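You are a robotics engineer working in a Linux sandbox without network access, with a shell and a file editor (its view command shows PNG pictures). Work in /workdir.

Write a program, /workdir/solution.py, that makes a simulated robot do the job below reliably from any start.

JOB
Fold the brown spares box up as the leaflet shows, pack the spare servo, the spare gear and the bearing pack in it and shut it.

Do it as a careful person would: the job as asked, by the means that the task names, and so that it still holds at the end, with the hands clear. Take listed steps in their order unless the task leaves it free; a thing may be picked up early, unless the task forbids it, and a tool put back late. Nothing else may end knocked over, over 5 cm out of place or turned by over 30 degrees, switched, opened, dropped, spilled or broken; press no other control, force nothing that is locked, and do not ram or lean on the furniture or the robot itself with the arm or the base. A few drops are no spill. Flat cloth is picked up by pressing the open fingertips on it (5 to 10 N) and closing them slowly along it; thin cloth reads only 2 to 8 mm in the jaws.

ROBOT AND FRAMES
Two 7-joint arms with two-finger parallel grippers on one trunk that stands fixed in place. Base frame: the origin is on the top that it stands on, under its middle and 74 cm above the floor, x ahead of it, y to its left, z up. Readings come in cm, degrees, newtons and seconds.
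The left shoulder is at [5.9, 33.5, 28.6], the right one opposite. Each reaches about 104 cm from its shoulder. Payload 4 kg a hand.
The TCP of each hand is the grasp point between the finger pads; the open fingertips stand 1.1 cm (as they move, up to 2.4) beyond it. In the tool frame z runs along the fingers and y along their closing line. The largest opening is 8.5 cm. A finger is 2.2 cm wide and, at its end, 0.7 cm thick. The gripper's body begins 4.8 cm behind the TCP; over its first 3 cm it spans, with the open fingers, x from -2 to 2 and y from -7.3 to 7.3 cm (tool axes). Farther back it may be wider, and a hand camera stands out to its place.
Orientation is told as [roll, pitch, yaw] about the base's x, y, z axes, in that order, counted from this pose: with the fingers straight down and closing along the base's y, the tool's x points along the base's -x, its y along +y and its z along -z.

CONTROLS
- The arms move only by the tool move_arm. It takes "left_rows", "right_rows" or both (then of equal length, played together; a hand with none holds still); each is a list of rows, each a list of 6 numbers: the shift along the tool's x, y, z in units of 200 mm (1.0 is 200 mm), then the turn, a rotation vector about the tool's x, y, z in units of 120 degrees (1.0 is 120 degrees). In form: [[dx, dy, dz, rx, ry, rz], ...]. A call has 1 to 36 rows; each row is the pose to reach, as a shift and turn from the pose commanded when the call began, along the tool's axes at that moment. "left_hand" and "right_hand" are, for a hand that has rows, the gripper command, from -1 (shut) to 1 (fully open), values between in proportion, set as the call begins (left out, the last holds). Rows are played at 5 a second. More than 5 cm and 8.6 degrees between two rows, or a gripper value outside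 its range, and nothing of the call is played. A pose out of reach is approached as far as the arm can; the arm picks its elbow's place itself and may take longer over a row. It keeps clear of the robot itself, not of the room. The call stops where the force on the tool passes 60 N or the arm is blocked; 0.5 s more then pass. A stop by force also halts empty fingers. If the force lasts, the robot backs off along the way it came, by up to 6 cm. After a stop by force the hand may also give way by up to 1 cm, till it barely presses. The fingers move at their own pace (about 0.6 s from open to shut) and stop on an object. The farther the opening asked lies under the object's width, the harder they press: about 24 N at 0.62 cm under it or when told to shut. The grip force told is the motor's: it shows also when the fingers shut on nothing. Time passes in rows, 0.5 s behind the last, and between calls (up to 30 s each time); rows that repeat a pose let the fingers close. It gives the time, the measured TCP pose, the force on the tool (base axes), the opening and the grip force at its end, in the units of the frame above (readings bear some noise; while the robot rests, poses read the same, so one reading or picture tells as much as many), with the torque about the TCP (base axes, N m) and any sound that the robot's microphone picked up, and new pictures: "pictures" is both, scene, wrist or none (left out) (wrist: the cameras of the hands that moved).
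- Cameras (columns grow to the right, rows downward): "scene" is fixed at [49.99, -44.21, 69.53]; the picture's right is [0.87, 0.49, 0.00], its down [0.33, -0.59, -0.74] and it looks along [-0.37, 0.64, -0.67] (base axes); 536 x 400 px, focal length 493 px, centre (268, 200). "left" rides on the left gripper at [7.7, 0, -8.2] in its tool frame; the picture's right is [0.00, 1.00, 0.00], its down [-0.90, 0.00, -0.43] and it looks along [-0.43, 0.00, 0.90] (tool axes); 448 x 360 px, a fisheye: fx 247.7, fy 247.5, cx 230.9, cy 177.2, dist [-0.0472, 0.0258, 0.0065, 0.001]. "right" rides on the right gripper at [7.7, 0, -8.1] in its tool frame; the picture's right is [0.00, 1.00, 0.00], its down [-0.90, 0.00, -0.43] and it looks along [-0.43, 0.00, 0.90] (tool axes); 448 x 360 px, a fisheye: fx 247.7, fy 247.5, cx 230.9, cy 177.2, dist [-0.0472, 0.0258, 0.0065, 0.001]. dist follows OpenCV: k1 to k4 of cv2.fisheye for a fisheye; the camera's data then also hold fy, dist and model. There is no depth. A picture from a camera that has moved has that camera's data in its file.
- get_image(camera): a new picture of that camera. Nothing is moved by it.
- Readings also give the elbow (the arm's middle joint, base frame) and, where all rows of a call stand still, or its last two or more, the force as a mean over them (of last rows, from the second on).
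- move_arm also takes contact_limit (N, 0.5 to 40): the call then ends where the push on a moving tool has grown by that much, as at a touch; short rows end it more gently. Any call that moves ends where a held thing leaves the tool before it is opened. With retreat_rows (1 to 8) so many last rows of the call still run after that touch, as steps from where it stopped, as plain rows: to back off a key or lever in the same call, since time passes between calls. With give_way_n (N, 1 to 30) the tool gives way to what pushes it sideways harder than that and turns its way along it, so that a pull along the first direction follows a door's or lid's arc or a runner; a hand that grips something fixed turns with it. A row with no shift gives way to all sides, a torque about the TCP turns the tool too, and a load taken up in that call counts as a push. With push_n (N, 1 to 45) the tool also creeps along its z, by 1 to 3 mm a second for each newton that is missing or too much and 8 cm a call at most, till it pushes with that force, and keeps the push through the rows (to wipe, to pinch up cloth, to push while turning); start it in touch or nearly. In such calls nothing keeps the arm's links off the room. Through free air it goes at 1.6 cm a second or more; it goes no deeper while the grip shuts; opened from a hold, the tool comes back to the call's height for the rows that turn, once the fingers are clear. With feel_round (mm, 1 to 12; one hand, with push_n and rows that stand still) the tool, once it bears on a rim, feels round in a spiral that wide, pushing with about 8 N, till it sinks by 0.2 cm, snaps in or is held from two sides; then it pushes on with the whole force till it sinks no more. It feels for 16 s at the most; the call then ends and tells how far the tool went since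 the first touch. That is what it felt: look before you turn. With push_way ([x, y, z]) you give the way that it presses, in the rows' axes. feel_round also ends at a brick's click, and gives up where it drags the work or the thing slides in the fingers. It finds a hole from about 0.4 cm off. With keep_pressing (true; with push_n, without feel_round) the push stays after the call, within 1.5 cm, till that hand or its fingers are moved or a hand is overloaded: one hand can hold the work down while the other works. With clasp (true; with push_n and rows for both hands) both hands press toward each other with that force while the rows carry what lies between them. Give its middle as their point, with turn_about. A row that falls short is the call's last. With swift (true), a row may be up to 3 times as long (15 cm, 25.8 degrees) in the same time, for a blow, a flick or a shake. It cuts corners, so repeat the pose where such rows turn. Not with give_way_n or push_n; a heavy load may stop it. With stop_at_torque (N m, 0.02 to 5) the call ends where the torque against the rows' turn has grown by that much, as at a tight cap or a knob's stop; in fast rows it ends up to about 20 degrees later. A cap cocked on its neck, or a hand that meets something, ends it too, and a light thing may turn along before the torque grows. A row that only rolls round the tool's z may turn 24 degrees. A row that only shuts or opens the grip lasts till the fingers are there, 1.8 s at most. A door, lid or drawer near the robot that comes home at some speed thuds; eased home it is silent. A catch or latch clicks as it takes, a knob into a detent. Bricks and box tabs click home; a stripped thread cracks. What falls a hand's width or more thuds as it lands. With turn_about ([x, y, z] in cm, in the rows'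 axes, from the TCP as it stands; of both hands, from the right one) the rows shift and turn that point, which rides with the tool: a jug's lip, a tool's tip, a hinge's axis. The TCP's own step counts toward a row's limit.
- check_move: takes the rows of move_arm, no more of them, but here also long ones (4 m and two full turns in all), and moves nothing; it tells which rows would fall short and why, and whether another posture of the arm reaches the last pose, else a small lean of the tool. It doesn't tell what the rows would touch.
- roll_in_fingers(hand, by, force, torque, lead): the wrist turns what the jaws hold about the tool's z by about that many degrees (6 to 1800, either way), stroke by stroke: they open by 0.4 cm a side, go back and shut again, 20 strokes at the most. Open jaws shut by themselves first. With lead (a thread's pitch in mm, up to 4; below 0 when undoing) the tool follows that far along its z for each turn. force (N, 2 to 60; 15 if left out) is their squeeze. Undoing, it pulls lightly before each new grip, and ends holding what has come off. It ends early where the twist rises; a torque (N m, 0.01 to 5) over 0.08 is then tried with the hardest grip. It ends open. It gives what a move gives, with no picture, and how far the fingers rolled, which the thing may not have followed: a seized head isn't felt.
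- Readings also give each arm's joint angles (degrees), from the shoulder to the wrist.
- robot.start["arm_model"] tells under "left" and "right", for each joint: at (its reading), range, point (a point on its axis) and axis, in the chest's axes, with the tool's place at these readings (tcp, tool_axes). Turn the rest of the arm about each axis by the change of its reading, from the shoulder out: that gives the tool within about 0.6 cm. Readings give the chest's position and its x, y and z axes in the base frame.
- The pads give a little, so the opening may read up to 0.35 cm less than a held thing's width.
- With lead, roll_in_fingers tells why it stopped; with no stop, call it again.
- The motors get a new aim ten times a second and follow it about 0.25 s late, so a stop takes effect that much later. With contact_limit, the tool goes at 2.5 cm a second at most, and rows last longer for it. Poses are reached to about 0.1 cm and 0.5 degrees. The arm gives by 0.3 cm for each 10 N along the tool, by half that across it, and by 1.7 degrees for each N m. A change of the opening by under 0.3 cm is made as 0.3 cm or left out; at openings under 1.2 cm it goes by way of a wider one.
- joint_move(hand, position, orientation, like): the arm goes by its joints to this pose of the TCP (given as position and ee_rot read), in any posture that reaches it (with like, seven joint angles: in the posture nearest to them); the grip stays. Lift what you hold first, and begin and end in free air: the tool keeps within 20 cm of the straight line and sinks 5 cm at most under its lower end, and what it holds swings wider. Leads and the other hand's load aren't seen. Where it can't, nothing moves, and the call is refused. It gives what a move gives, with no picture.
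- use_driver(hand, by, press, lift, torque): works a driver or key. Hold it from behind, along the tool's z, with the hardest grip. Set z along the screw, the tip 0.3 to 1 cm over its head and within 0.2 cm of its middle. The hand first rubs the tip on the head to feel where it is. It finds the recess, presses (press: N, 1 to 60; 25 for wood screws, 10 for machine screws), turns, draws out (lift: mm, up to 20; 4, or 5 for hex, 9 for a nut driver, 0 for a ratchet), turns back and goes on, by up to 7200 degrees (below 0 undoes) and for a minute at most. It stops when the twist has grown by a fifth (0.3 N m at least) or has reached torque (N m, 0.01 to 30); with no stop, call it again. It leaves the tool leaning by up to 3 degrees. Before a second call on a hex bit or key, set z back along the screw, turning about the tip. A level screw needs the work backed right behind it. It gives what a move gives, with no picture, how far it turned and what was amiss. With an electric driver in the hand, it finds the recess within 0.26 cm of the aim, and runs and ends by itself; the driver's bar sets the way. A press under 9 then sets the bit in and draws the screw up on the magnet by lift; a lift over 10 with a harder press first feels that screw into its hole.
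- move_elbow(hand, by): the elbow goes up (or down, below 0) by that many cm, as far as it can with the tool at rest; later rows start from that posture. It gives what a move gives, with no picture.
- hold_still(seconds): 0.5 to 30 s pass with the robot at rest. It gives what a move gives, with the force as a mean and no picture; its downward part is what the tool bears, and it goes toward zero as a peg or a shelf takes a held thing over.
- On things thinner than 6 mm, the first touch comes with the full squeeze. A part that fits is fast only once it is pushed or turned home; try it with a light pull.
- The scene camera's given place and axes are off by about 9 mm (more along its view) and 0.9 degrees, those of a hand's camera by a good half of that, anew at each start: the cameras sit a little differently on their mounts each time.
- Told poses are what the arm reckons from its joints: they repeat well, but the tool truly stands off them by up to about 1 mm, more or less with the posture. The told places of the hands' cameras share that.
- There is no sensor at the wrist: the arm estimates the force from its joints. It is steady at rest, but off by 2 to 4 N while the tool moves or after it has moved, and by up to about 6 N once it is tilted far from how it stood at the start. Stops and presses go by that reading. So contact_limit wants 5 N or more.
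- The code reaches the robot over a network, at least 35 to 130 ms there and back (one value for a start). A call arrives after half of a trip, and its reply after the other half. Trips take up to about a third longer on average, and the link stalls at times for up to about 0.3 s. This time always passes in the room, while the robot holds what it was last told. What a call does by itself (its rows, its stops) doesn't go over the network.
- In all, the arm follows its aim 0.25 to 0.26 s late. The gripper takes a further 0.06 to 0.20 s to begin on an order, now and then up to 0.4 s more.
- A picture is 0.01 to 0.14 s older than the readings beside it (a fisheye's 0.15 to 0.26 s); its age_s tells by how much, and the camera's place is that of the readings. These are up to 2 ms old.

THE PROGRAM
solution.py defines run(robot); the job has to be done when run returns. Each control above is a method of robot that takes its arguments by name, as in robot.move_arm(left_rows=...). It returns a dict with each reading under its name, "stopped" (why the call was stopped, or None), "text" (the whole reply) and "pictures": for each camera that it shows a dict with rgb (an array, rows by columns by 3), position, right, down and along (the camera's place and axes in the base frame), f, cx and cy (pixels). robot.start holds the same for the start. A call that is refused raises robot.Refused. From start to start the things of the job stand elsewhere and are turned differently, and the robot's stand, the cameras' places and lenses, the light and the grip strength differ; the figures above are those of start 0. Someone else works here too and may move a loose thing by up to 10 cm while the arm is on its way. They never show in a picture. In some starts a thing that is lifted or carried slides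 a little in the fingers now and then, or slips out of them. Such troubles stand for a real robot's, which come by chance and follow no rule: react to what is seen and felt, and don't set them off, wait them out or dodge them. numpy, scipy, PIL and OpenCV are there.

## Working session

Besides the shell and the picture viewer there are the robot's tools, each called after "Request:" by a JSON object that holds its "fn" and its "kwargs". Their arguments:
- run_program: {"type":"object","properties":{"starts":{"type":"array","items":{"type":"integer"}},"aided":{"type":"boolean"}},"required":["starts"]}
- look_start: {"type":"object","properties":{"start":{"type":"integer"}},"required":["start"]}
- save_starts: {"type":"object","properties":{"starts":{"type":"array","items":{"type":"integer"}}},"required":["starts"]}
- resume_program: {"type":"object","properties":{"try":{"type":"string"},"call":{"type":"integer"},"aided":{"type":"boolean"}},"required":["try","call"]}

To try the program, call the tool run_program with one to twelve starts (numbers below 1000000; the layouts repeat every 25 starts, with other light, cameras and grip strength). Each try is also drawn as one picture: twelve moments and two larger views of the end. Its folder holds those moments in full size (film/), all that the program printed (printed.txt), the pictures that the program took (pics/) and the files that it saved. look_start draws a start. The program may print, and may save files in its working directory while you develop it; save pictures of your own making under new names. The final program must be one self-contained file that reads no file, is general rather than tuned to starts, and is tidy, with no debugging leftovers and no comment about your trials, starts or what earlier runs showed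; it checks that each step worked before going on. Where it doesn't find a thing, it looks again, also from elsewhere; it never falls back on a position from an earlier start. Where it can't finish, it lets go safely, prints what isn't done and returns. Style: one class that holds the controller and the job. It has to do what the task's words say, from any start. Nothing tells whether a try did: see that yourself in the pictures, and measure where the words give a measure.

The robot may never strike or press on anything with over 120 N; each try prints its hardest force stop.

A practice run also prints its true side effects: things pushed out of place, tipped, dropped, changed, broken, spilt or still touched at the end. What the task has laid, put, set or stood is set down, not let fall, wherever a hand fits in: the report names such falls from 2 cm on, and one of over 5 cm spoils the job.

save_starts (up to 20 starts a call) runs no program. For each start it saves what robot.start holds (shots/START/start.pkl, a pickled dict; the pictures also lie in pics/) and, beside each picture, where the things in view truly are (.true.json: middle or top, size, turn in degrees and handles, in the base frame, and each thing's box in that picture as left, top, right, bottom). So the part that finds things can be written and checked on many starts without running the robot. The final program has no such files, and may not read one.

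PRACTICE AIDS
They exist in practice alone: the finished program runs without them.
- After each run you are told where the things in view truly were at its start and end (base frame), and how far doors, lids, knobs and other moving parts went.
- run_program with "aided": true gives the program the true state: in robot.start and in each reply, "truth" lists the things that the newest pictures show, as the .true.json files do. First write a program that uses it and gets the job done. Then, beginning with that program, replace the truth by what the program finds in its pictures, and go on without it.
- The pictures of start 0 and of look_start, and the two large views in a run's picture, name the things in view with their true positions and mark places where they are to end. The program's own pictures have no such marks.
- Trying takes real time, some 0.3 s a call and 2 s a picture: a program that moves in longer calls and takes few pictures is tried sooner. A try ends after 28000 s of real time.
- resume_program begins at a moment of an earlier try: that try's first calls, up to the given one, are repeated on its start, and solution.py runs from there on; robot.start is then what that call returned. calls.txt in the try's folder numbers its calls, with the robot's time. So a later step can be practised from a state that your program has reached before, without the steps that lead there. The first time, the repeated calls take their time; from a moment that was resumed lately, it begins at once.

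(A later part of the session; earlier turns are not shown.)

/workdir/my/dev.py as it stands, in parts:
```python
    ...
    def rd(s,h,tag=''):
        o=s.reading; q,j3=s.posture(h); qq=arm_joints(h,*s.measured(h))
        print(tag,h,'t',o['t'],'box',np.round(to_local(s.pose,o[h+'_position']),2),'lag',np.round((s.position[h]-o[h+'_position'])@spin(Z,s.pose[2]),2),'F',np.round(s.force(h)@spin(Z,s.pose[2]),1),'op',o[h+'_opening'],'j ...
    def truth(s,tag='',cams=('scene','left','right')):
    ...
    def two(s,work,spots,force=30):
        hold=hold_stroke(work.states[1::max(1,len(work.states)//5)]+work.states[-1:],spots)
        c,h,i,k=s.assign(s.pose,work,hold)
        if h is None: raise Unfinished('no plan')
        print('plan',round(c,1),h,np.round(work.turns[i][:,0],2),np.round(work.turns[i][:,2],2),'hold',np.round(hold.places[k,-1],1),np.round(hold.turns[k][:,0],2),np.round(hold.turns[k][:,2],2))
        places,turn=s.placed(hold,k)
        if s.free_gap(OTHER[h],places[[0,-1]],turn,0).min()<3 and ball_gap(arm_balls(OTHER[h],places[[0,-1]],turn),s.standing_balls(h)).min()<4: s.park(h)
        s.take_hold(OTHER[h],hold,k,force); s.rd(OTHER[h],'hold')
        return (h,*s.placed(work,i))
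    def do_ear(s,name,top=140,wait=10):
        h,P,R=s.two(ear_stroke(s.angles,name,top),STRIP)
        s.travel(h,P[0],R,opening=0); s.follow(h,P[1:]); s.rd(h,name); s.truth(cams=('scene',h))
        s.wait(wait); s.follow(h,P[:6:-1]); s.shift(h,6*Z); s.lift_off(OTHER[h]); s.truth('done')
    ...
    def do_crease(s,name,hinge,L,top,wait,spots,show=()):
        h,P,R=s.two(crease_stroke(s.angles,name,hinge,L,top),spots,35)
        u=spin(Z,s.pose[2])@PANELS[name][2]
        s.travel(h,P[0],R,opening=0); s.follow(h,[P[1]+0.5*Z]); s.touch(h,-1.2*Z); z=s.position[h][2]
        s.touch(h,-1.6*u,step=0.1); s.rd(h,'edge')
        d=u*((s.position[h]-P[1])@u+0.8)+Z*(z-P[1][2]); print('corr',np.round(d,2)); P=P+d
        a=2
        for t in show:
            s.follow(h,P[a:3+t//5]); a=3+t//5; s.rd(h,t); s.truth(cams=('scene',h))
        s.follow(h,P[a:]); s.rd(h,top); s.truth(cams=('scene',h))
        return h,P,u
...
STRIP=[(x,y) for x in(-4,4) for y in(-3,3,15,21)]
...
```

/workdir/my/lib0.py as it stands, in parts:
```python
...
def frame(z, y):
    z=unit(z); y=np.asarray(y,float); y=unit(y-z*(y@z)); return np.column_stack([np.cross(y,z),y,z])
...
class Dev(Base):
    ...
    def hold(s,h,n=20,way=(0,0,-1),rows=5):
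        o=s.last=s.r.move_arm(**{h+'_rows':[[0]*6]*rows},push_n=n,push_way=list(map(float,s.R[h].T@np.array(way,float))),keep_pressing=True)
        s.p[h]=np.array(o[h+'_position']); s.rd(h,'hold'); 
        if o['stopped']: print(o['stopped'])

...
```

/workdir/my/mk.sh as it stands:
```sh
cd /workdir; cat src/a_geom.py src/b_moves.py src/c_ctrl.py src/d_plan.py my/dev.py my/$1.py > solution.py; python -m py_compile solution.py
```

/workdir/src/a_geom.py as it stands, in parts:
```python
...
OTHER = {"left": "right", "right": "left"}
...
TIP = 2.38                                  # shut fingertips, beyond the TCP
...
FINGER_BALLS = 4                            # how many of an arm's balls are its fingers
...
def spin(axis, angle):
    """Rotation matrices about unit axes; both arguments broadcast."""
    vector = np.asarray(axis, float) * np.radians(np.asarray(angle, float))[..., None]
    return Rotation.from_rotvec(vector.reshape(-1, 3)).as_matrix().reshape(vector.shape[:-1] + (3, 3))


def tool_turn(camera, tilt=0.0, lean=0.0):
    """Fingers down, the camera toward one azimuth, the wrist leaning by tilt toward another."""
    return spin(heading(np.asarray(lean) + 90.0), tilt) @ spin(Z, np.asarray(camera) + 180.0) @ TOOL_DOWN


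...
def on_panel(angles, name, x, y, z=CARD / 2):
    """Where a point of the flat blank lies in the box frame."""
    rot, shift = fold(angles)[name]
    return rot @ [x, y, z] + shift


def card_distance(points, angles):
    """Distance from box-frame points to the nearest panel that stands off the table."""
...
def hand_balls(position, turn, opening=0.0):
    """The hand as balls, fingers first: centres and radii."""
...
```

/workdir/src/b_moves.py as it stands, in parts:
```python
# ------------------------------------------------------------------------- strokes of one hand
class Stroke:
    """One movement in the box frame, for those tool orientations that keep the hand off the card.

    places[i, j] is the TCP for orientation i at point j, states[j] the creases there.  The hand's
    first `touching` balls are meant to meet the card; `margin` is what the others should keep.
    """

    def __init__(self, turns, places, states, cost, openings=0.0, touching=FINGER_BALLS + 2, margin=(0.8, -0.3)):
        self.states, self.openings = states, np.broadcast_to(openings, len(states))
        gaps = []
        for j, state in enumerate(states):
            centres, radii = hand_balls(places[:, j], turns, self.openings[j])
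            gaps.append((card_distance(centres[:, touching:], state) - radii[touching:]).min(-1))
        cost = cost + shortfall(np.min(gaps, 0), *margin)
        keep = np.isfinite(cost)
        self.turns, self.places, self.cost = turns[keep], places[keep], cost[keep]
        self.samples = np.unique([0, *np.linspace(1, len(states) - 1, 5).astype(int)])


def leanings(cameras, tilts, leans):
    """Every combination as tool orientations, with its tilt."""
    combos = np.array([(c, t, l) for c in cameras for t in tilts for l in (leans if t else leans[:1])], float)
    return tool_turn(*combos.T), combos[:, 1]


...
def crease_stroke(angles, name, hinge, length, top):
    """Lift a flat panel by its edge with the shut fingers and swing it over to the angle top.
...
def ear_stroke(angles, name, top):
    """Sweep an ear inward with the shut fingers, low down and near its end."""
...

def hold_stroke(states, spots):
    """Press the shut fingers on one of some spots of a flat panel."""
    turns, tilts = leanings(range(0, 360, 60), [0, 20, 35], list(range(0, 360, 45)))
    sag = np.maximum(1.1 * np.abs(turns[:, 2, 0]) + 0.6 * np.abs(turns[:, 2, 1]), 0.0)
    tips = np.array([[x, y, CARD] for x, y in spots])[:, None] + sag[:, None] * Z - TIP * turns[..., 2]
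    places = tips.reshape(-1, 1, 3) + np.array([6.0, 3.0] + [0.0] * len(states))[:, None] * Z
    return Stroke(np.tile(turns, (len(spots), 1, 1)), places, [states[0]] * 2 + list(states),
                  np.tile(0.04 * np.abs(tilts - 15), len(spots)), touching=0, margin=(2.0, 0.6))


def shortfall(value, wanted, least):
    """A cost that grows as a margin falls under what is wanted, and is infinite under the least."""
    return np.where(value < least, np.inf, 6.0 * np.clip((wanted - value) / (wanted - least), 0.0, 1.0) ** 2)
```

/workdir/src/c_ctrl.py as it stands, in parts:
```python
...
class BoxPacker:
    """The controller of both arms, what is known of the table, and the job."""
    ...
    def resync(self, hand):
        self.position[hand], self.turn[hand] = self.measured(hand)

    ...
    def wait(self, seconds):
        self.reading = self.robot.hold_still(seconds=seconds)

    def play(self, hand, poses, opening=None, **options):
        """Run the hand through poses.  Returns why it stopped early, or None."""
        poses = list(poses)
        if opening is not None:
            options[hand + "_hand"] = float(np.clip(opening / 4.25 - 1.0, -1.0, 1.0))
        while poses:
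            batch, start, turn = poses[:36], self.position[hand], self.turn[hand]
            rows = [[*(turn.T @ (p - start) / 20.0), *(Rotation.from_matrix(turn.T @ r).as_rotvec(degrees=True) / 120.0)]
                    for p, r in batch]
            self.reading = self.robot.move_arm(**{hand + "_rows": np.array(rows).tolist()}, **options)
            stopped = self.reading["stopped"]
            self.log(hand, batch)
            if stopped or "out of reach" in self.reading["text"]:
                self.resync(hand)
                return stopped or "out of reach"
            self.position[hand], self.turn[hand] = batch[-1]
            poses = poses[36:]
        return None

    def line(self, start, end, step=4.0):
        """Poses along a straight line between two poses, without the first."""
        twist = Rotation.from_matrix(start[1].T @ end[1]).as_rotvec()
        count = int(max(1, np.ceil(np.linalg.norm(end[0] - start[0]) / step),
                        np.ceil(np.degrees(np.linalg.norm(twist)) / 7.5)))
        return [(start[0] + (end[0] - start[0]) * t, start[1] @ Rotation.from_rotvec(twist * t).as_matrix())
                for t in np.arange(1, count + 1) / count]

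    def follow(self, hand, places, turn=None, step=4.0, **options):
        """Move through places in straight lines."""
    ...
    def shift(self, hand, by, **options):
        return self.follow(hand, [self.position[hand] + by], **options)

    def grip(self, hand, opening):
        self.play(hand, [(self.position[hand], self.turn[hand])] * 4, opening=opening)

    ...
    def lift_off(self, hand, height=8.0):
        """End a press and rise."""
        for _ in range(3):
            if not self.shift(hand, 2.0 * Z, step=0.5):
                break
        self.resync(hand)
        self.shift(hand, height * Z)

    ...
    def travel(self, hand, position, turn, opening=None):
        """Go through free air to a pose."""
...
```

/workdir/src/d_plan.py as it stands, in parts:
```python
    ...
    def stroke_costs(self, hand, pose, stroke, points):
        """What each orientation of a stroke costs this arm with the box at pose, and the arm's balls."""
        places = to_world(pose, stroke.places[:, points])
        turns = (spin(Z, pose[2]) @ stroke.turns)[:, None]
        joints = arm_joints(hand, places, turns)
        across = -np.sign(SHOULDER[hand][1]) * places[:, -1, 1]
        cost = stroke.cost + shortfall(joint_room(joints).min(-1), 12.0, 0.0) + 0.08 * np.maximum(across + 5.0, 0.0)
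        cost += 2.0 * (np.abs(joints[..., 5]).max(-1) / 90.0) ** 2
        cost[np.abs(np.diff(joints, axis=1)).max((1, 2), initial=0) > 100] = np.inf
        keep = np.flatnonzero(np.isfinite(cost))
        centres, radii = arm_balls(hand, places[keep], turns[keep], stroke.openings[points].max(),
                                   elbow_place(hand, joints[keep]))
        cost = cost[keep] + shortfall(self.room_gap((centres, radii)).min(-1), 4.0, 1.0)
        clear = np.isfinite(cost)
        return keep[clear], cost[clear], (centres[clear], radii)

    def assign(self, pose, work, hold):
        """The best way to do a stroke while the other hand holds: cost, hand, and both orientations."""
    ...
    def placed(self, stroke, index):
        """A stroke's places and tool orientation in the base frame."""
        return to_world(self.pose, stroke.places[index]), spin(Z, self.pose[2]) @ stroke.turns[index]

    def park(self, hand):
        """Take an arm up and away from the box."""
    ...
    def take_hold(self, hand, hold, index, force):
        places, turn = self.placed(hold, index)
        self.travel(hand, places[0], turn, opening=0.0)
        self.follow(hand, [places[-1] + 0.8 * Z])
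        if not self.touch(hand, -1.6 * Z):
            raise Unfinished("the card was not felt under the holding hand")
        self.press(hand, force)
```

```bash
cd /workdir; ls runs | tail -8; cat my/last.sh; cat my/mont.py; cat runs/038_start22/printed.txt | tail -30; ls runs/038_start22; cat my/off.py; cat my/lib0.py
```

```text
031_start22
032_start22
033_start22
034_start22
035_start22
036_start22
037_start22
038_start22
cd /workdir; date; cat $(ls -d runs/* | tail -1)/printed.txt | cut -c1-${1:-220}
import sys,cv2,numpy as np,glob
# usage: mont.py run names... -> my/m.png
run=sys.argv[1]; ims=[]
for n in sys.argv[2:]:
    for f in sorted(glob.glob(f'runs/{run}*/pics/{n}*.png')):
        im=cv2.imread(f); im=cv2.resize(im,(600,480)); cv2.putText(im,f.split('/')[-1],(5,20),0,0.7,(0,255,255),2); ims.append(im)
c=min(3,len(ims))
while len(ims)%c: ims.append(np.zeros_like(ims[0]))
cv2.imwrite('my/m.png',np.vstack([np.hstack(ims[i:i+c]) for i in range(0,len(ims),c)]))
 TRUE [ 27.4 -10.4  10. ] 0 {'back wall': 18.1, 'lid': -6.2}
30.0 left t 903.0 box [ 9.23 19.5  10.91] lag [ 0.05 -0.52  0.19] F [-0.4  6.2 -3.7] op 0.29 j3 -12.8 dq 10
 TRUE [ 27.4 -10.4  10. ] 0 {'back wall': 32.6}
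45.0 left t 904.3 box [ 9.24 16.5  13.66] lag [ 0.04 -0.58  0.08] F [-0.9  7.7  1.6] op 0.29 j3 -12.1 dq 9
 TRUE [ 27.4 -10.5  10. ] 0 {'back wall': 47.9}
60.0 left t 905.6 box [ 9.27 12.91 15.62] lag [ 0.03 -0.54 -0.11] F [-2.1  8.   5.4] op 0.29 j3 -11.2 dq 7
 TRUE [ 27.4 -10.5  10. ] 0 {'back wall': 63.1}
SHORT ['left hand out of reach, approached as far as the arm can: row 2 (row 2: the arm would meet the other arm; short by 1.3 cm and 2.0 degrees)']
75.0 left t 906.6 box [ 9.3 11.4 16.1] lag [0. 0. 0.] F [-2.1  8.1  7.4] op 0.29 j3 -10.8 dq 7
 TRUE [ 27.4 -10.5  10. ] 0 {'back wall': 68.7}
SHORT ['left hand out of reach, approached as far as the arm can: row 1 (row 1: the arm would meet the other arm; short by 4.4 cm and 6.0 degrees)']
90.0 left t 907.5 box [ 9.32 11.39 16.1 ] lag [0. 0. 0.] F [-1.9  7.8  7.2] op 0.29 j3 -10.9 dq 6
 TRUE [ 27.4 -10.5  10. ] 0 {}
Traceback (most recent call last):
  File "solution.py", line 633, in run
    b.wait(15); b.play(A,list(zip(p,R))[17:9:-1]); b.grip(A,2.5); b.resync(A); b.shift(A,-5*R[10][:,2]); b.lift_off(B); b.truth('released')
                ~~~~~~^^^^^^^^^^^^^^^^^^^^^^^^^^^
  File "solution.py", line 351, in play
    self.reading = self.robot.move_arm(**{hand + "_rows": np.array(rows).tolist()}, **options)
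                   ~~~~~~~~~~~~~~~~~~~^^^^^^^^^^^^^^^^^^^^^^^^^^^^^^^^^^^^^^^^^^^^^^^^^^^^^^^^
Refused: row 1 steps farther than a row can; nothing moved
calls.txt
film
film.png
pics
printed.txt
solution.py
import pickle,time,json,glob
src=open('/workdir/solution.py').read(); exec(src)
class Fake:
    def __init__(s,n): s.start=pickle.load(open(f'/workdir/shots/{n}/start.pkl','rb'))
def true_things(n):
    T={}
    for f in glob.glob(f'/workdir/shots/{n}/pics/*.true.json'):
        for t in json.load(open(f))['things']: T[t['name']]=t
    return T
np.set_printoptions(suppress=True,linewidth=200,precision=2)
import numpy as np, cv2, pickle
from scipy.spatial.transform import Rotation as Rot, Slerp
R0 = np.diag([-1.0, 1.0, -1.0])
def unit(v):
    v=np.asarray(v,float); return v/np.linalg.norm(v)
def rpy(a): return Rot.from_euler('xyz', a, degrees=True).as_matrix() @ R0
def to_rpy(R): return Rot.from_matrix(R @ R0.T).as_euler('xyz', degrees=True)
def frame(z, y):
    z=unit(z); y=np.asarray(y,float); y=unit(y-z*(y@z)); return np.column_stack([np.cross(y,z),y,z])
def rays(pic, uv):
    uv=np.asarray(uv,float).reshape(-1,2)
    x=(uv[:,0]-pic['cx'])/pic['f']; y=(uv[:,1]-pic['cy'])/pic.get('fy',pic['f'])
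    if pic.get('model')=='fisheye':
        k=pic['dist']; rd=np.hypot(x,y); th=rd.copy()
        for _ in range(8):
            t2=th*th; th=rd/(1+t2*(k[0]+t2*(k[1]+t2*(k[2]+t2*k[3]))))
        s=np.sin(th)/np.maximum(rd,1e-9); d=np.column_stack([x*s,y*s,np.cos(th)])
    else: d=np.column_stack([x,y,np.ones_like(x)]); d/=np.linalg.norm(d,axis=1)[:,None]
    return d@np.array([pic['right'],pic['down'],pic['along']])
def on_plane(pic, uv, z=0.0):
    d=rays(pic,uv); p=np.asarray(pic['position']); return p+d*((z-p[2])/d[:,2])[:,None]
def project(pic, P):
    P=np.asarray(P,float); c=(P-np.asarray(pic['position']))@np.array([pic['right'],pic['down'],pic['along']]).T
    if pic.get('model')=='fisheye':
        k=pic['dist']; r=np.hypot(c[...,0],c[...,1]); th=np.arctan2(r,c[...,2]); t2=th*th
        s=th*(1+t2*(k[0]+t2*(k[1]+t2*(k[2]+t2*k[3]))))/np.maximum(r,1e-9)
    else: s=1/np.maximum(c[...,2],1e-6)
    return np.stack([pic['cx']+pic['f']*c[...,0]*s, pic['cy']+pic.get('fy',pic['f'])*c[...,1]*s],-1)
CAM_P=np.array([7.7,0,-8.15]); CAM_A=unit([-0.43,0,0.90])
def cam_pose(pos, along, right):
    a=unit(along); r=np.asarray(right,float); r=unit(r-a*(r@a)); d=np.cross(a,r)
    C=np.column_stack([r,d,a]); Ct=np.column_stack([[0,1,0],np.cross(CAM_A,[0,1,0]),CAM_A])
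    R=C@Ct.T
    return np.asarray(pos)-R@CAM_P, R
class Base:
    def __init__(s, robot):
        s.r=robot; s.last=robot.start
        s.p={h:np.array(robot.start[h+'_position']) for h in('left','right')}
        s.R={h:rpy(robot.start[h+'_ee_rot']) for h in('left','right')}
    def rows(s,h,poses):
        return [[*(s.R[h].T@(p-s.p[h])/20), *(Rot.from_matrix(s.R[h].T@R).as_rotvec(degrees=True)/120)] for p,R in poses]
    def line(s,h,p,R=None,step=4.0,rstep=8.0):
        R=s.R[h] if R is None else R; p=np.asarray(p,float)
        rv=Rot.from_matrix(s.R[h].T@R).as_rotvec()
        n=int(max(1,np.ceil(np.linalg.norm(p-s.p[h])/step),np.ceil(np.degrees(np.linalg.norm(rv))/rstep)))
        return [(s.p[h]+(p-s.p[h])*k/n, s.R[h]@Rot.from_rotvec(rv*k/n).as_matrix()) for k in range(1,n+1)]
    def play(s,h,poses,grip=None,**kw):
        for i in range(0,len(poses),36):
            ch=poses[i:i+36]
            a={h+'_rows':s.rows(h,ch)}
            if grip is not None: a[h+'_hand']=grip
            o=s.last=s.r.move_arm(**a,**kw)
            if o['stopped'] and 'left the tool' in o['stopped']:
                s.p[h]=np.array(o[h+'_position']); s.R[h]=rpy(o[h+'_ee_rot'])
                k=int(np.argmin([np.linalg.norm(p-s.p[h]) for p,_ in ch]))
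                return s.play(h,s.line(h,*ch[k])+poses[i+k+1:],grip,**kw)
            if o['stopped']:
                (print('stopped',o['stopped'][:150]) if 'as was asked' not in o['stopped'] else 0); s.p[h]=np.array(o[h+'_position']); s.R[h]=rpy(o[h+'_ee_rot']); return o
            s.p[h],s.R[h]=ch[-1]
            if 'out of reach' in o['text'] or 'fell short' in o['text']:
                print('SHORT',[l[:200] for l in o['text'].split('\n') if 'reach' in l or 'short' in l]); s.p[h]=np.array(o[h+'_position']); s.R[h]=rpy(o[h+'_ee_rot'])
        e=np.linalg.norm(np.array(o[h+'_position'])-s.p[h])
        if e>0.5: print('off by',round(e,2))
        snd=[l for l in o['text'].split('\n') if any(w in l for w in('sound','hear','click','thud','crack'))]
        if snd: print('SOUND',snd)
        return o
    def go(s,h,p,R=None,grip=None,step=4.0,**kw): return s.play(h,s.line(h,p,R,step),grip,**kw)

SIGN={'left':np.array([-1,1,1,1,1,1,1.]),'right':np.array([1,1,-1,1,-1,1,-1.])}
SH={'left':np.array([6,33,28.58]),'right':np.array([6,-33,28.58])}
LO=np.array([-175,-126,-175,2,-175,-117,-175.]); HI=np.array([175,126,175,145,175,117,175.])
def ik(h,p,R,sw=0.0):
    w=np.asarray(p)-R[:,2]*30.95; d=w-SH[h]; L=np.linalg.norm(d); u=d/L
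    a,b=42.08,31.43
    c=np.clip((a*a+L*L-b*b)/(2*a*L),-1,1)
    up=unit(np.array([0,0,1.])-u*u[2]); sd=np.cross(u,up)
    n=up*np.cos(np.radians(sw))+sd*np.sin(np.radians(sw))
    e=u*c+n*np.sqrt(1-c*c); f=unit(d-a*e)
    y=unit(np.cross(n,u)); E=np.column_stack([np.cross(y,e),y,e]); F=np.column_stack([np.cross(y,f),y,f])
    def zyz(M,flip):
        A=np.arctan2(M[1,2],M[0,2]); B=np.arccos(np.clip(M[2,2],-1,1)); C=np.arctan2(M[2,1],-M[2,0])
        if flip(A,C): A,B,C=A+np.pi,-B,C+np.pi
        return [A,B,C]
    q=zyz(E,lambda A,C:abs(C)>np.pi/2)+[np.arccos(np.clip(e@f,-1,1))]+zyz(F.T@R@np.diag([-1,-1,1.]),lambda A,C:abs(A)>np.pi/2)
    q=(np.degrees(q)*SIGN[h]+180)%360-180
    return q
def tiplen(op): return float(np.interp(op,[0,1,2.12,4.23,6.44,8.53],[2.38,2.41,2.40,2.21,1.79,1.07]))
def dirv(az,el=0): return np.array([np.cos(np.radians(az))*np.cos(np.radians(el)),np.sin(np.radians(az))*np.cos(np.radians(el)),np.sin(np.radians(el))])
def tool(cam_az,tilt=0,lean_az=0):
    """fingers down, camera toward cam_az, the body leaning by tilt toward lean_az"""
    R=rpy([0,0,cam_az+180])
    return Rot.from_rotvec(np.radians(tilt)*np.cross([0,0,1],dirv(lean_az))).as_matrix()@R
class Dev(Base):
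    def __init__(s,robot):
        Base.__init__(s,robot); s.T={}; s.note(robot.start)
    def note(s,o):
        for t in o.get('truth',[]): s.T[t['name'].replace('brown spares box','').strip() or 'box']=t
    def jm(s,h,p,R,sw=0):
        q=ik(h,p,R,sw)
        o=s.last=s.r.joint_move(hand=h,position=list(map(float,p)),orientation=list(map(float,to_rpy(R))),like=list(map(float,q)))
        print('jm',h,np.round(q),o[h+'_joint angles'],o['stopped'])
        s.p[h]=np.array(p,float); s.R[h]=R
        return o
    def rd(s,h,tag='',o=None):
        o=o or s.last
        print(tag,h,'t',o['t'],'p',o[h+'_position'],'cmd',np.round(s.p[h],2),'F',o[h+'_wrist_force'],'op',o[h+'_opening'],[l for l in o['text'].split('\n') if 'sound' in l or 'hear' in l or 'click' in l])
    def ang(s,tag='',cams=('scene',)):
        seen={}
        for c in cams:
            o=s.r.get_image(camera=c); s.note(o)
            for t in o.get('truth',[]):
                if 'now' in t: seen[t['name'][17:]]=t['now']
        b=s.T.get('box')
        print(tag,'ANG',b and (b['centre'],b['yaw'],b['tilt']),{k:v for k,v in sorted(seen.items()) if abs(v)>0.6})
    def boxframe(s):
        b=s.T['box']; c=np.array(b['centre'],float); c[2]=0
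        ax=[np.array(t['axis'])*(1 if np.array(t['axis'])@dirv(b['yaw'])>0 else -1) for n,t in s.T.items() if n in('front wall','back wall')]
        s.c=c; s.yaw=b['yaw']
        s.B=np.column_stack([dirv(s.yaw),dirv(s.yaw+90),[0,0,1]])
    def W(s,x,y,z): return s.c+s.B@np.array([x,y,z],float)
    def touch(s,h,v,lim=5,step=0.15):
        return s.go(h,s.p[h]+np.asarray(v),step=step,contact_limit=lim)
    def hold(s,h,n=20,way=(0,0,-1),rows=5):
        o=s.last=s.r.move_arm(**{h+'_rows':[[0]*6]*rows},push_n=n,push_way=list(map(float,s.R[h].T@np.array(way,float))),keep_pressing=True)
        s.p[h]=np.array(o[h+'_position']); s.rd(h,'hold'); 
        if o['stopped']: print(o['stopped'])

    def sync(s,h):
        s.p[h]=np.array(s.last[h+'_position']); s.R[h]=rpy(s.last[h+'_ee_rot'])
    def tipgo(s,h,tip,R=None,grip=None,L=2.38,**kw):
        R=s.R[h] if R is None else R
        return s.go(h,np.asarray(tip)-R[:,2]*L,R,grip,**kw)
    def anchor(s,h,x,y,R,n=35):
        s.tipgo(h,s.W(x,y,9),R,grip=-1); s.tipgo(h,s.W(x,y,1.2),R)
        s.touch(h,[0,0,-1.5]); s.hold(h,n,rows=8)
    def release(s,h,up=9):
        s.go(h,s.p[h]+[0,0,2],step=0.7); s.sync(h); s.go(h,s.p[h]+[0,0,up-2])
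    def crease(s,h,H,u,L,R,top,wait,rr=None,show=()):
        w=abs(R[:,0]@u)*1.1+abs(R[:,1]@u)*0.6; Z=np.array([0,0,1.])
        s.tipgo(h,H+u*(L+0.7+w)+Z*8,R,grip=-1); s.tipgo(h,H+u*(L+0.7+w)+Z*0.4,R)
        s.touch(h,[0,0,-1.2]); z0=s.p[h][2]
        s.touch(h,-u*1.4,step=0.1); s.rd(h,'edge')
        p0=s.p[h].copy(); p0[2]=z0
        rr=rr or L-1.0
        def P(th):
            r=np.interp(th,[0,30,75],[L-0.5,L-0.7,rr]); t=np.radians(th)
            off=np.interp(th,[0,45,90],[0,0,0.15])
            return p0+u*(r*np.cos(t)-L+off*np.sin(t))+Z*(r*np.sin(t)-off*np.cos(t)+np.interp(th,[45,90],[0,0.15]))
        s.go(h,P(0)); last=0
        for t1 in list(show)+[top]:
            s.play(h,[(P(t),R) for t in np.linspace(last,t1,int(np.ceil((t1-last)/4))+1)[1:]]); last=t1
            s.rd(h,t1); s.ang(t1,cams=('scene',h))
        if wait: s.r.hold_still(seconds=wait)
        s.play(h,[(P(t),R) for t in np.linspace(top,45,8)]); s.go(h,s.p[h]+u*1.5); s.go(h,s.p[h]+Z*6)
        s.ang('released',cams=('scene',h))
    def ear(s,h,sx,sy,R,top=140,wait=10,z=2.0,r=4.0):
        Hh=np.array([sx*9.95,sy*7.33,z]); out=np.array([0,sy,0.]); inn=np.array([-sx,0,0.])
        def P(th):
            t=np.radians(th); d=out*np.cos(t)+inn*np.sin(t); n=s.B@(out*np.sin(t)-inn*np.cos(t))
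            w=abs(R[:,0]@n)*1.1+abs(R[:,1]@n)*0.6
            return s.W(*(Hh+d*r))+n*(w+0.15)-R[:,2]*2.38
        s.go(h,P(-25)+[0,0,6],R,grip=-1); s.go(h,P(-25))
        s.play(h,[(P(t),R) for t in np.linspace(-20,top,20)]); s.rd(h,top); s.ang(top,cams=('scene',h))
        s.r.hold_still(seconds=wait)
        s.play(h,[(P(t),R) for t in np.linspace(top,45,10)]); s.go(h,s.p[h]+[0,0,6])
        s.ang('released',cams=('scene',h))
def margin(q): return float(np.min(np.minimum(q-LO,HI-q)))
def look_pose(h,pos,along):
    a=unit(along); r0=unit(np.cross(a,[0,0,1.])) if abs(a[2])<0.99 else np.array([1.,0,0]); best=None
    for roll in range(0,360,15):
        r=Rot.from_rotvec(a*np.radians(roll)).apply(r0); p,R=cam_pose(pos,a,r)
        m=margin(ik(h,p,R))
        if best is None or m>best[0]: best=(m,p,R)
    print('look',h,pos,round(best[0]))
    return best[1:]
```

```bash
cd /workdir; python - <<'EOF'
import re
s=open('src/b_moves.py').read()
old=s[s.index('class Stroke:'):s.index('def leanings')]
new='''class Stroke:
    """One movement in the box frame, in those variants that keep the hand off the card.

    places[i, j] and turns[i, j] are the tool's pose for variant i at point j, states[j] the creases
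    there.  The hand's first `touching` balls are meant to meet the card; `margin` is what the
    others should keep.
    """

    def __init__(self, turns, places, states, cost, openings=0.0, touching=FINGER_BALLS + 2, margin=(0.8, -0.3)):
        self.states, self.openings = states, np.broadcast_to(openings, len(states))
        turns = np.broadcast_to(turns if turns.ndim == 4 else turns[:, None], places.shape + (3,))
        gaps = []
        for j, state in enumerate(states):
            centres, radii = hand_balls(places[:, j], turns[:, j], self.openings[j])
            gaps.append((card_distance(centres[:, touching:], state) - radii[touching:]).min(-1))
        cost = cost + shortfall(np.min(gaps, 0), *margin)
        keep = np.isfinite(cost)
        self.turns, self.places, self.cost = turns[keep], places[keep], cost[keep]
        self.samples = np.unique([0, *np.linspace(1, len(states) - 1, 5).astype(int)])


'''
s=s.replace(old,new)
s=s.replace('''def hold_stroke(states, spots):
    """Press the shut fingers on one of some spots of a flat panel."""''','''def raise_stroke(angles):
    """Pinch one wing and swing the lid and the back wall upright."""
    swing = np.array([0, 0, *np.arange(5.0, 91.0, 5.0)])
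    states = [{**angles, "back wall": a} for a in swing]
    turns, places, cost = [], [], []
    for side, name in ((1, "right lid wing"), (-1, "left lid wing")):
        pinch = np.array([on_panel({**state, name: 90}, name, 11.8 * side, 22.5) for state in states])
        for camera in (90, -90):
            for first, last in ((-10, 35), (0, 25), (-25, 25)):
                turn = spin(X, np.interp(swing, [0, 90], [first, last])) @ tool_turn(camera)
                place = pinch - 1.3 * turn[..., 2]
                place[0] -= 5.0 * turn[0, :, 2]
                turns.append(turn), places.append(place), cost.append(0.0)
    return Stroke(np.array(turns), np.array(places), states, np.array(cost), openings=[3.5] * 2 + [0.3] * (len(swing) - 2))


def hold_stroke(states, spots):
    """Press the shut fingers on one of some spots of a flat panel."""''')
open('src/b_moves.py','w').write(s)
s=open('src/d_plan.py').read()
s=s.replace("turns = (spin(Z, pose[2]) @ stroke.turns)[:, None]","turns = spin(Z, pose[2]) @ stroke.turns[:, points]")
s=s.replace('''        """A stroke's places and tool orientation in the base frame."""''','''        """A stroke's places and tool orientations in the base frame."""''')
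s=s.replace('''        places, turn = self.placed(hold, index)
        self.travel(hand, places[0], turn, opening=0.0)''','''        places, turns = self.placed(hold, index)
        self.travel(hand, places[0], turns[0], opening=0.0)''')
open('src/d_plan.py','w').write(s)
s=open('my/dev.py').read()
s=s.replace("np.round(work.turns[i][:,0],2),np.round(work.turns[i][:,2],2)","np.round(work.turns[i,-1][:,0],2),np.round(work.turns[i,-1][:,2],2),np.round(work.places[i,-1],1)").replace("np.round(hold.turns[k][:,0],2),np.round(hold.turns[k][:,2],2)","np.round(hold.turns[k,0][:,0],2),np.round(hold.turns[k,0][:,2],2)")
s=s.replace("places,turn=s.placed(hold,k)","places,turn=s.placed(hold,k); turn=turn[0]")
s=s.replace("h,P,R=s.two(ear_stroke(s.angles,name,top),STRIP)","h,P,R=s.two(ear_stroke(s.angles,name,top),STRIP); R=R[0]")
s=s.replace("h,P,R=s.two(crease_stroke(s.angles,name,hinge,L,top),spots,35)","h,P,R=s.two(crease_stroke(s.angles,name,hinge,L,top),spots,35); R=R[0]")
open('my/dev.py','w').write(s)
s=open('src/c_ctrl.py').read()
s=s.replace('''        poses = list(poses)
        if opening''','''        poses = list(poses)
        poses[:1] = self.line((self.position[hand], self.turn[hand]), poses[0], 4.8)
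        if opening''')
open('src/c_ctrl.py','w').write(s)
EOF
cat > my/e27.py <<'EOF'
def run(robot):
    b=BoxPacker(robot); b.angles={'left front ear':90,'right front ear':90,'front wall':90,'wall top':90,'inner wall':90}; b.truth()
    h,P,R=b.two(raise_stroke(b.angles),[(x,y) for x in(-6,-3,0,3,6) for y in(-3,-1,1)],30)
    b.travel(h,P[0],R[0],opening=3.5); b.follow(h,[P[1]]); b.grip(h,0.05); b.rd(h,'grip')
    T=list(zip(P,R))
    b.play(h,T[2:]); b.rd(h,'top'); b.truth(cams=('scene',h))
    b.wait(15); b.play(h,T[-2:11:-1]); b.rd(h); b.grip(h,2.5); b.resync(h); b.shift(h,-5*R[12][:,2]); b.lift_off(OTHER[h]); b.truth('released')
    b.park('right'); b.park('left'); b.truth()
EOF
sh my/mk.sh e27
```

```text
(no output)
```

Request:
{"fn": "resume_program", "kwargs": {"try": "runs/037_start22", "call": 434, "aided": true}}

```text
start 22: the program ran to its end; ended at 941 s after 31 calls; force stops 0; side effects: none; picture: runs/039_start22/film.png
truly, at the start (base frame, cm): brown spares box middle [25.5, -21.3, 0.2], turned 12.0 degrees; spare servo middle [25.2, -60.3, 1.0], turned 97.0 degrees; brown spares box inside top [25.4, -21.1, 0.3], turned 12.0 degrees; spare gear middle [26.5, -52.2, 1.0], turned 30.0 degrees; bearing pack middle [26.1, 18.0, 1.1], turned -119.0 degrees; brown spares box inner wall middle [28.7, -36.5, 0.2], turned to 0.0 degrees (shut 90.0, open 0.0); brown spares box right front ear middle [39.4, -28.8, 0.2], turned to -0.0 degrees (shut 90.0, open 0.0); brown spares box wall top middle [28.1, -33.8, 0.2], turned to -0.0 degrees (shut 90.0, open 0.0); brown spares box front wall middle [27.5, -31.1, 0.2], turned to -0.0 degrees (shut 90.0, open 0.0); brown spares box right back ear middle [35.2, -9.0, 0.2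], turned to 0.0 degrees (shut 90.0, open 0.0); brown spares box right lid wing middle [32.1, 0.5, 0.2], turned to 0.0 degrees (shut 90.0, open 0.0); brown spares box right side middle [37.3, -18.8, 0.2], turned to 0.0 degrees (shut 90.0, open 0.0); brown spares box left front ear middle [15.8, -33.8, 0.2], turned to -0.0 degrees (shut 90.0, open 0.0); brown spares box back wall middle [23.4, -11.4, 0.2], turned to -0.0 degrees (shut 90.0, open 0.0); brown spares box lid middle [21.4, -2.1, 0.2], turned to 0.0 degrees (shut 90.0, open 0.0)
truly, at the end (base frame, cm): brown spares box middle [27.4, -10.8, 0.2], turned 9.0 degrees; spare servo middle [25.2, -60.3, 1.0], turned 97.0 degrees; brown spares box inside top [27.4, -10.6, 0.3], turned 9.0 degrees; spare gear middle [26.5, -52.2, 1.0], turned 30.0 degrees; bearing pack middle [25.2, 27.9, 1.1], turned -83.0 degrees; brown spares box right lid wing middle [34.2, 6.9, 8.9], turned to 82.3 degrees (shut 90.0, open 0.0); brown spares box lid flap middle [24.0, 10.3, 12.8], turned to 103.5 degrees (shut 90.0, open 0.0); brown spares box lid middle [24.7, 6.3, 7.2], turned to 3.2 degrees (shut 90.0, open 0.0)
truly, parts that move: brown spares box inner wall turns from 90 (shut) to 0 (open) degrees: 0 at the start, 0 to 87.3 on the way, 87.3 at the end; brown spares box right front ear turns from 90 (shut) to 0 (open) degrees: -0 at the start, -0 to 89.6 on the way, 89.6 at the end; brown spares box wall top turns from 90 (shut) to 0 (open) degrees: -0 at the start, -0 to 92 on the way, 91.9 at the end; brown spares box front wall turns from 90 (shut) to 0 (open) degrees: -0 at the start, -0 to 89.4 on the way, 89.4 at the end; brown spares box right back ear turns from 90 (shut) to 0 (open) degrees: 0 at the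 start, 0 to 89.5 on the way, 89.4 at the end; brown spares box right lid wing turns from 90 (shut) to 0 (open) degrees: 0 at the start, 0 to 89.9 on the way, 82.3 at the end; brown spares box right side turns from 90 (shut) to 0 (open) degrees: 0 at the start, 0 to 89.4 on the way, 89.4 at the end; brown spares box left front ear turns from 90 (shut) to 0 (open) degrees: -0 at the start, -0 to -0 on the way, -0 at the end
 TRUE [ 27.5 -10.5  10. ] 0 {'lid flap': 103.6, 'right lid wing': 81.9}
plan 8.5 right [0.   0.91 0.42] [ 0.    0.42 -0.91] [ 9.2  4.5 16.2] hold [-7.4 -1.   2.9] [ 0.41 -0.87  0.29] [ 0.57 -0.   -0.82]
hold left t 892.6 box [-7.3  -1.17  4.56] lag [0. 0. 0.] F [-2.5  7.9 29.8] op 0.0 j3 -11.1 dq 8
grip right t 902.5 box [ 9.28 22.51  4.19] lag [-0.08 -0.02 -0.12] F [ 0.  -2.6  0.6] op 0.32 j3 -25.5 dq 26
top right t 906.7 box [10.3   4.75 16.96] lag [-1.1  -0.27 -0.79] F [13.1  4.3 11. ] op 0.32 j3 -58.4 dq 50
 TRUE [ 28.  -12.9   2. ] 1 {'back wall': 67.9, 'inner wall': 87.2, 'left back ear': 98.4, 'left lid wing': 80.7, 'left side': 89.3, 'lid': 10.1, 'right back ear': 89.5, 'right lid wing': 84.2, 'wall top': 91.9}
 right t 924.3 box [ 6.76 16.8  14.85] lag [0.03 0.44 0.22] F [-1.4 -7.1 -1.9] op 0.29 j3 -41.2 dq 34
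released TRUE [ 27.4 -10.8   9. ] 0 {'back wall': 34.4, 'lid': 3.2, 'right lid wing': 82.3}
 TRUE [ 27.4 -10.8   9. ] 0 {}
```

```bash
cd /workdir; tail -4 runs/039_start22/calls.txt | cut -c1-150; cat >> src/b_moves.py <<'EOF'


def shut_stroke(angles):
    """Push the lid over from behind with the shut fingers, until it lies on the walls."""
    first = angles["back wall"] + angles["lid"]
    swing = np.array([first - 12, first - 12, *np.linspace(first, 180, 30)])
    wall = np.minimum(swing - np.interp(swing, [first, first + 15], [angles["lid"], 10.0]), 90.0)
    states = [{**angles, "back wall": w, "lid": s - w} for w, s in zip(wall, swing)]
    turns, places, cost = [], [], []
    for x in (-4, 0, 4):
        edge = np.array([on_panel(state, "lid", x, 26.94, 0.0) for state in states])
        face = np.array([on_panel(state, "lid", x, 24.0, 0.0) for state in states])
        tips = np.where(swing[:, None] < 90, edge - 2.9 * Z, face) + 1.1 * Y
        for camera in (90, -90):
            for tilt, lean in ((0, 0), (15, 0), (15, 180), (15, 90)):
                turn = tool_turn(camera, tilt, lean)
                place = tips - TIP * turn[:, 2]
                place[0] += 5.0 * Z
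                turns.append(turn), places.append(place), cost.append(0.05 * tilt)
    return Stroke(np.array(turns), np.array(places), states, np.array(cost))
EOF
cat > my/e28.py <<'EOF'
def run(robot):
    b=BoxPacker(robot); b.angles={'left front ear':90,'right front ear':90,'front wall':90,'wall top':90,'inner wall':90,'left side':90,'right side':90,'left back ear':90,'right back ear':90,'left lid wing':82,'back wall':34.4,'lid':3.2}; b.truth()
    work=shut_stroke(b.angles)
    turns,tilts=leanings(range(0,360,45),[20,35],[-20,-45,-70,-110,-135,-160])
    P=[];T=[]
    for s in(1,-1):
        for R in turns:
            if -R[0,2]*s<0: continue
            tip=np.array([s*9.9,-1.5,4.8]); p=tip-TIP*R[:,2]
            st=work.states[1:26:4]
            P.append(p+np.array([6,3]+[0]*len(st))[:,None]*Z); T.append(R)
    hold=Stroke(np.array(T),np.array(P),[st[0]]*2+st,np.zeros(len(T)),touching=FINGER_BALLS+2,margin=(1.5,0.3))
    print(len(T),len(hold.cost),len(work.cost))
    c,h,i,k=b.assign(b.pose,work,hold); print(c,h,np.round(work.turns[i,0],2),np.round(work.places[i,-1],1),np.round(hold.turns[k,0],2),np.round(hold.places[k,-1],1))
    b.take_hold(OTHER[h],hold,k,35); b.rd(OTHER[h],'hold'); b.truth()
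    P,R=b.placed(work,i); b.travel(h,P[0],R[0],opening=0); T=list(zip(P,R)); b.follow(h,[P[1]])
    for j in range(2,26,3):
        b.play(h,T[j:j+3]); b.rd(h,j+2); print({k:round(work.states[j+2][k]) for k in('back wall','lid')}); b.truth(cams=('scene',h))
EOF
sh my/mk.sh e28
```

```text
462 941.2 s move_arm
463 941.3 s get_image
464 941.4 s get_image
465 941.4 s get_image
```

Request:
{"fn": "resume_program", "kwargs": {"try": "runs/039_start22", "call": 462, "aided": true}}

```text
start 22: the program ran to its end; ended at 969 s after 38 calls; force stops 0; side effects: spares box lid is still touched; picture: runs/040_start22/film.png
truly, at the start (base frame, cm): brown spares box middle [25.5, -21.3, 0.2], turned 12.0 degrees; spare servo middle [25.2, -60.3, 1.0], turned 97.0 degrees; brown spares box inside top [25.4, -21.1, 0.3], turned 12.0 degrees; spare gear middle [26.5, -52.2, 1.0], turned 30.0 degrees; bearing pack middle [26.1, 18.0, 1.1], turned -119.0 degrees; brown spares box inner wall middle [28.7, -36.5, 0.2], turned to 0.0 degrees (shut 90.0, open 0.0); brown spares box right front ear middle [39.4, -28.8, 0.2], turned to -0.0 degrees (shut 90.0, open 0.0); brown spares box wall top middle [28.1, -33.8, 0.2], turned to -0.0 degrees (shut 90.0, open 0.0); brown spares box front wall middle [27.5, -31.1, 0.2], turned to -0.0 degrees (shut 90.0, open 0.0); brown spares box right back ear middle [35.2, -9.0, 0.2], turned to 0.0 degrees (shut 90.0, open 0.0); brown spares box right lid wing middle [32.1, 0.5, 0.2], turned to 0.0 degrees (shut 90.0, open 0.0); brown spares box right side middle [37.3, -18.8, 0.2], turned to 0.0 degrees (shut 90.0, open 0.0); brown spares box left front ear middle [15.8, -33.8, 0.2], turned to -0.0 degrees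 (shut 90.0, open 0.0); brown spares box back wall middle [23.4, -11.4, 0.2], turned to -0.0 degrees (shut 90.0, open 0.0); brown spares box lid middle [21.4, -2.1, 0.2], turned to 0.0 degrees (shut 90.0, open 0.0)
truly, at the end (base frame, cm): brown spares box middle [30.8, -28.0, 0.2], turned 15.0 degrees; spare servo middle [25.2, -60.3, 1.0], turned 97.0 degrees; brown spares box inside top [30.8, -27.8, 0.3], turned 15.0 degrees; spare gear middle [26.5, -52.2, 1.0], turned 30.0 degrees; bearing pack middle [25.2, 27.9, 1.1], turned -83.0 degrees; brown spares box lid middle [27.6, -16.0, 11.0], turned to 19.1 degrees (shut 90.0, open 0.0); brown spares box lid flap middle [27.6, -16.0, 17.9], turned to 103.5 degrees (shut 90.0, open 0.0); brown spares box right back ear middle [35.6, -19.1, 2.6], turned to 89.4 degrees (shut 90.0, open 0.0); brown spares box left lid wing middle [18.8, -20.1, 11.8], turned to 79.6 degrees (shut 90.0, open 0.0); brown spares box right lid wing middle [37.2, -15.2, 11.8], turned to 81.1 degrees (shut 90.0, open 0.0); brown spares box back wall middle [28.5, -19.3, 2.1], turned to 54.9 degrees (shut 90.0, open 0.0); brown spares box right side middle [40.2, -25.5, 2.6], turned to 89.3 degrees (shut 90.0, open 0.0); brown spares box left back ear middle [22.3, -23.1, 2.6], turned to 97.9 degrees (shut 90.0, open 0.0); brown spares box left side middle [21.5, -30.5, 2.6], turned to 89.7 degrees (shut 90.0, open 0.0); brown spares box inner wall middle [32.6, -34.7, 2.6], turned to 87.3 degrees (shut 90.0, open 0.0); brown spares box wall top middle [32.7, -35.1, 4.9], turned to 91.8 degrees (shut 90.0, open 0.0)
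truly, parts that move: brown spares box inner wall turns from 90 (shut) to 0 (open) degrees: 0 at the start, 0 to 87.3 on the way, 87.3 at the end; brown spares box right front ear turns from 90 (shut) to 0 (open) degrees: -0 at the start, -0 to 89.6 on the way, 89.6 at the end; brown spares box wall top turns from 90 (shut) to 0 (open) degrees: -0 at the start, -0 to 92 on the way, 91.8 at the end; brown spares box front wall turns from 90 (shut) to 0 (open) degrees: -0 at the start, -0 to 89.4 on the way, 89.4 at the end; brown spares box right back ear turns from 90 (shut) to 0 (open) degrees: 0 at the start, 0 to 92.6 on the way, 89.4 at the end; brown spares box right lid wing turns from 90 (shut) to 0 (open) degrees: 0 at the start, 0 to 89.9 on the way, 81.1 at the end; brown spares box right side turns from 90 (shut) to 0 (open) degrees: 0 at the start, 0 to 89.5 on the way, 89.3 at the end; brown spares box left front ear turns from 90 (shut) to 0 (open) degrees: -0 at the start, -0 to 89.6 on the way, 89.6 at the end
 TRUE [ 27.4 -10.8   9. ] 0 {'lid flap': 103.5, 'right lid wing': 82.3}
96 14 24
4.717692165328537 left [[-0.   -0.97 -0.26]
 [-1.    0.    0.  ]
 [ 0.    0.26 -0.97]] [-3.4 -2.8  7.4] [[ 0.84 -0.06 -0.54]
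 [ 0.06 -0.98  0.2 ]
 [-0.54 -0.2  -0.82]] [11.2 -2.   6.7]
hold right t 952.5 box [11.58 -2.01  6.44] lag [0. 0. 0.] F [ 2.1 -2.1 34. ] op 0.0 j3 -21.4 dq 15
 TRUE [ 27.4 -10.8   9. ] 0 {'inner wall': 87.3, 'left back ear': 98.4, 'wall top': 91.8}
4 left t 959.7 box [-3.37 22.37 13.26] lag [-0.01 -0.02 -0.07] F [-0.8  0.9  0. ] op 0.0 j3 -26.7 dq 22
{'back wall': 40, 'lid': 8}
 TRUE [ 27.3 -10.9   9. ] 0 {'back wall': 41.9, 'left lid wing': 80.7}
7 left t 961.1 box [-3.19 18.66 16.07] lag [-0.08  0.02  0.01] F [-0.4 -0.1  0.8] op 0.0 j3 -27.4 dq 22
{'back wall': 52, 'lid': 10}
 TRUE [ 27.3 -10.9   9. ] 0 {'back wall': 54.6, 'lid': 6.4}
10 left t 962.3 box [-3.18 14.13 18.  ] lag [-0.09  0.02  0.04] F [-2.   1.4  0.5] op 0.0 j3 -27.5 dq 21
{'back wall': 67, 'lid': 10}
 TRUE [ 27.3 -10.9  10. ] 0 {'back wall': 67.6, 'lid': 8.7}
13 left t 963.6 box [-3.05  9.43 18.7 ] lag [-0.06 -0.02  0.05] F [ 0.2  1.9 -0.1] op 0.0 j3 -27.0 dq 19
{'back wall': 82, 'lid': 10}
 TRUE [ 27.2 -10.9  10. ] 0 {'back wall': 80.6, 'lid': 10.8}
16 left t 964.9 box [-3.06  5.77 18.33] lag [-0.01  0.    0.05] F [-0.7  1.9  0.5] op 0.0 j3 -26.4 dq 18
{'back wall': 90, 'lid': 16}
 TRUE [ 27.2 -10.9  10. ] 0 {'back wall': 90.5, 'lid': 15.2}
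19 left t 966.1 box [-3.03  3.02 17.16] lag [-0.09  0.03  0.06] F [-0.   0.9  1.3] op 0.0 j3 -25.6 dq 17
{'back wall': 90, 'lid': 31}
 TRUE [ 27.2 -10.9  10. ] 0 {'lid': 30.1}
22 left t 967.4 box [-3.19  0.95 15.77] lag [ 0.03 -0.24 -0.36] F [-2.6  8.9 11.4] op 0.0 j3 -25.0 dq 16
{'back wall': 90, 'lid': 46}
 TRUE [ 27.1 -11.1  11. ] 0 {'lid': 41.4, 'right back ear': 92.6}
25 left t 968.9 box [-3.04 -0.88 12.93] lag [-0.03  0.02  0.14] F [-1.6  2.2  0.8] op 0.0 j3 -24.1 dq 18
{'back wall': 90, 'lid': 61}
 TRUE [ 30.8 -28.   15. ] 0 {'back wall': 54.9, 'lid': 19.1, 'right back ear': 89.4}
```

View /workdir/runs/040_start22/film.png

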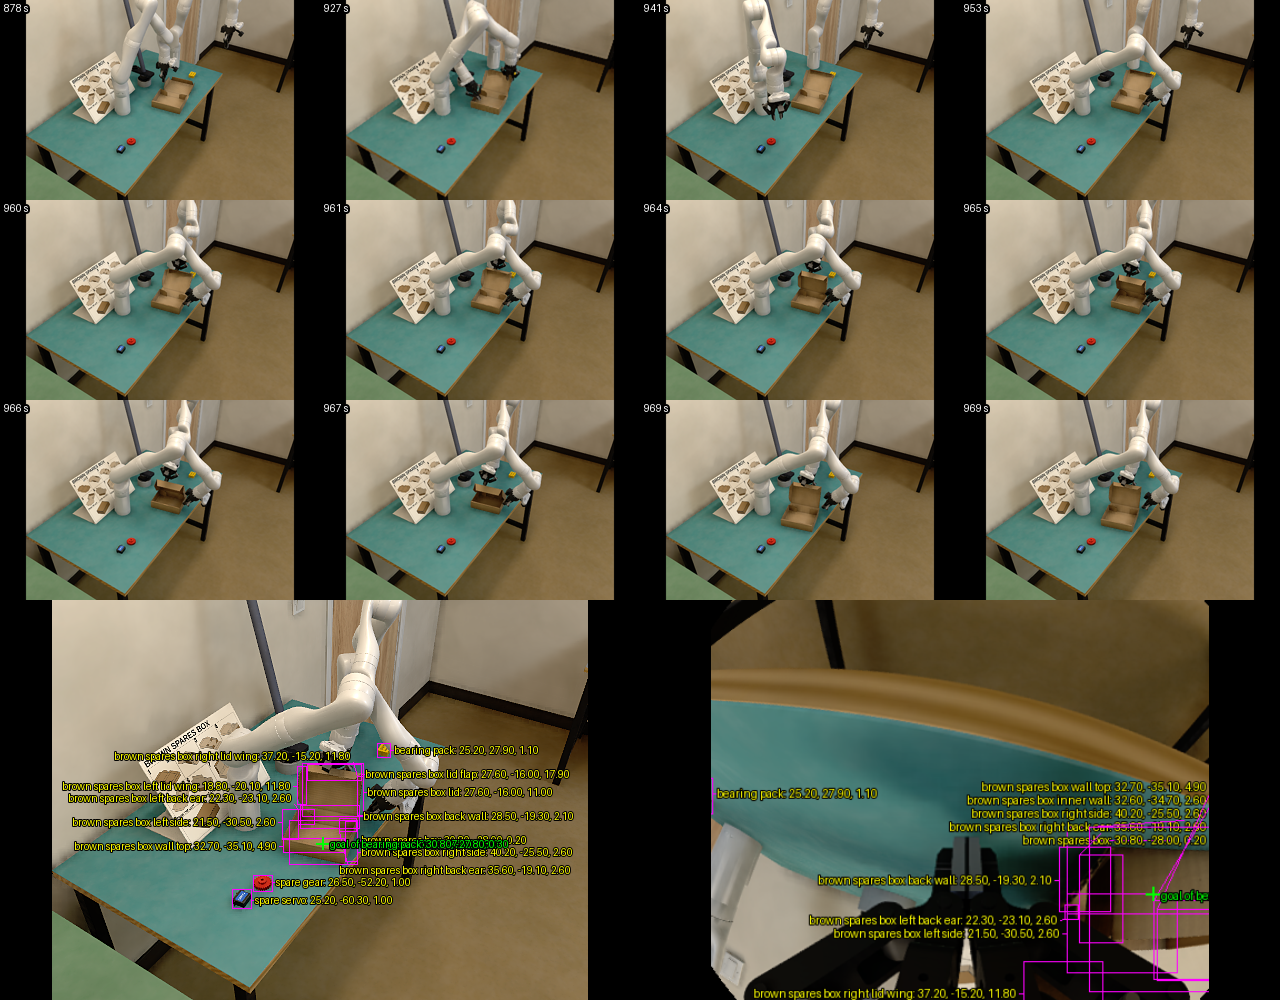

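```bash
cd /workdir; ls runs/040_start22/pics | tail -20; tail -22 runs/040_start22/calls.txt
```

```text
551_scene.json
551_scene.png
552_left.json
552_left.png
554_scene.json
554_scene.png
555_left.json
555_left.png
557_scene.json
557_scene.png
558_left.json
558_left.png
560_scene.json
560_scene.png
561_left.json
561_left.png
563_scene.json
563_scene.png
564_left.json
564_left.png
479 959.9 s get_image
480 961.1 s move_arm
481 961.1 s get_image
482 961.2 s get_image
483 962.3 s move_arm
484 962.4 s get_image
485 962.4 s get_image
486 963.6 s move_arm
487 963.6 s get_image
488 963.7 s get_image
489 964.9 s move_arm
490 964.9 s get_image
491 965.0 s get_image
492 966.1 s move_arm
493 966.2 s get_image
494 966.2 s get_image
495 967.4 s move_arm
496 967.5 s get_image
497 967.5 s get_image
498 968.9 s move_arm
499 968.9 s get_image
500 969.0 s get_image
```

```bash
cd /workdir; cat > my/e29.py <<'EOF'
def run(robot):
    for c in('right','left','scene'):
        o=robot.get_image(camera=c)
        print([(t['name'][17:],t['now']) for t in o['truth'] if 'now' in t])
EOF
sh my/mk.sh e29
```

```text
(no output)
```

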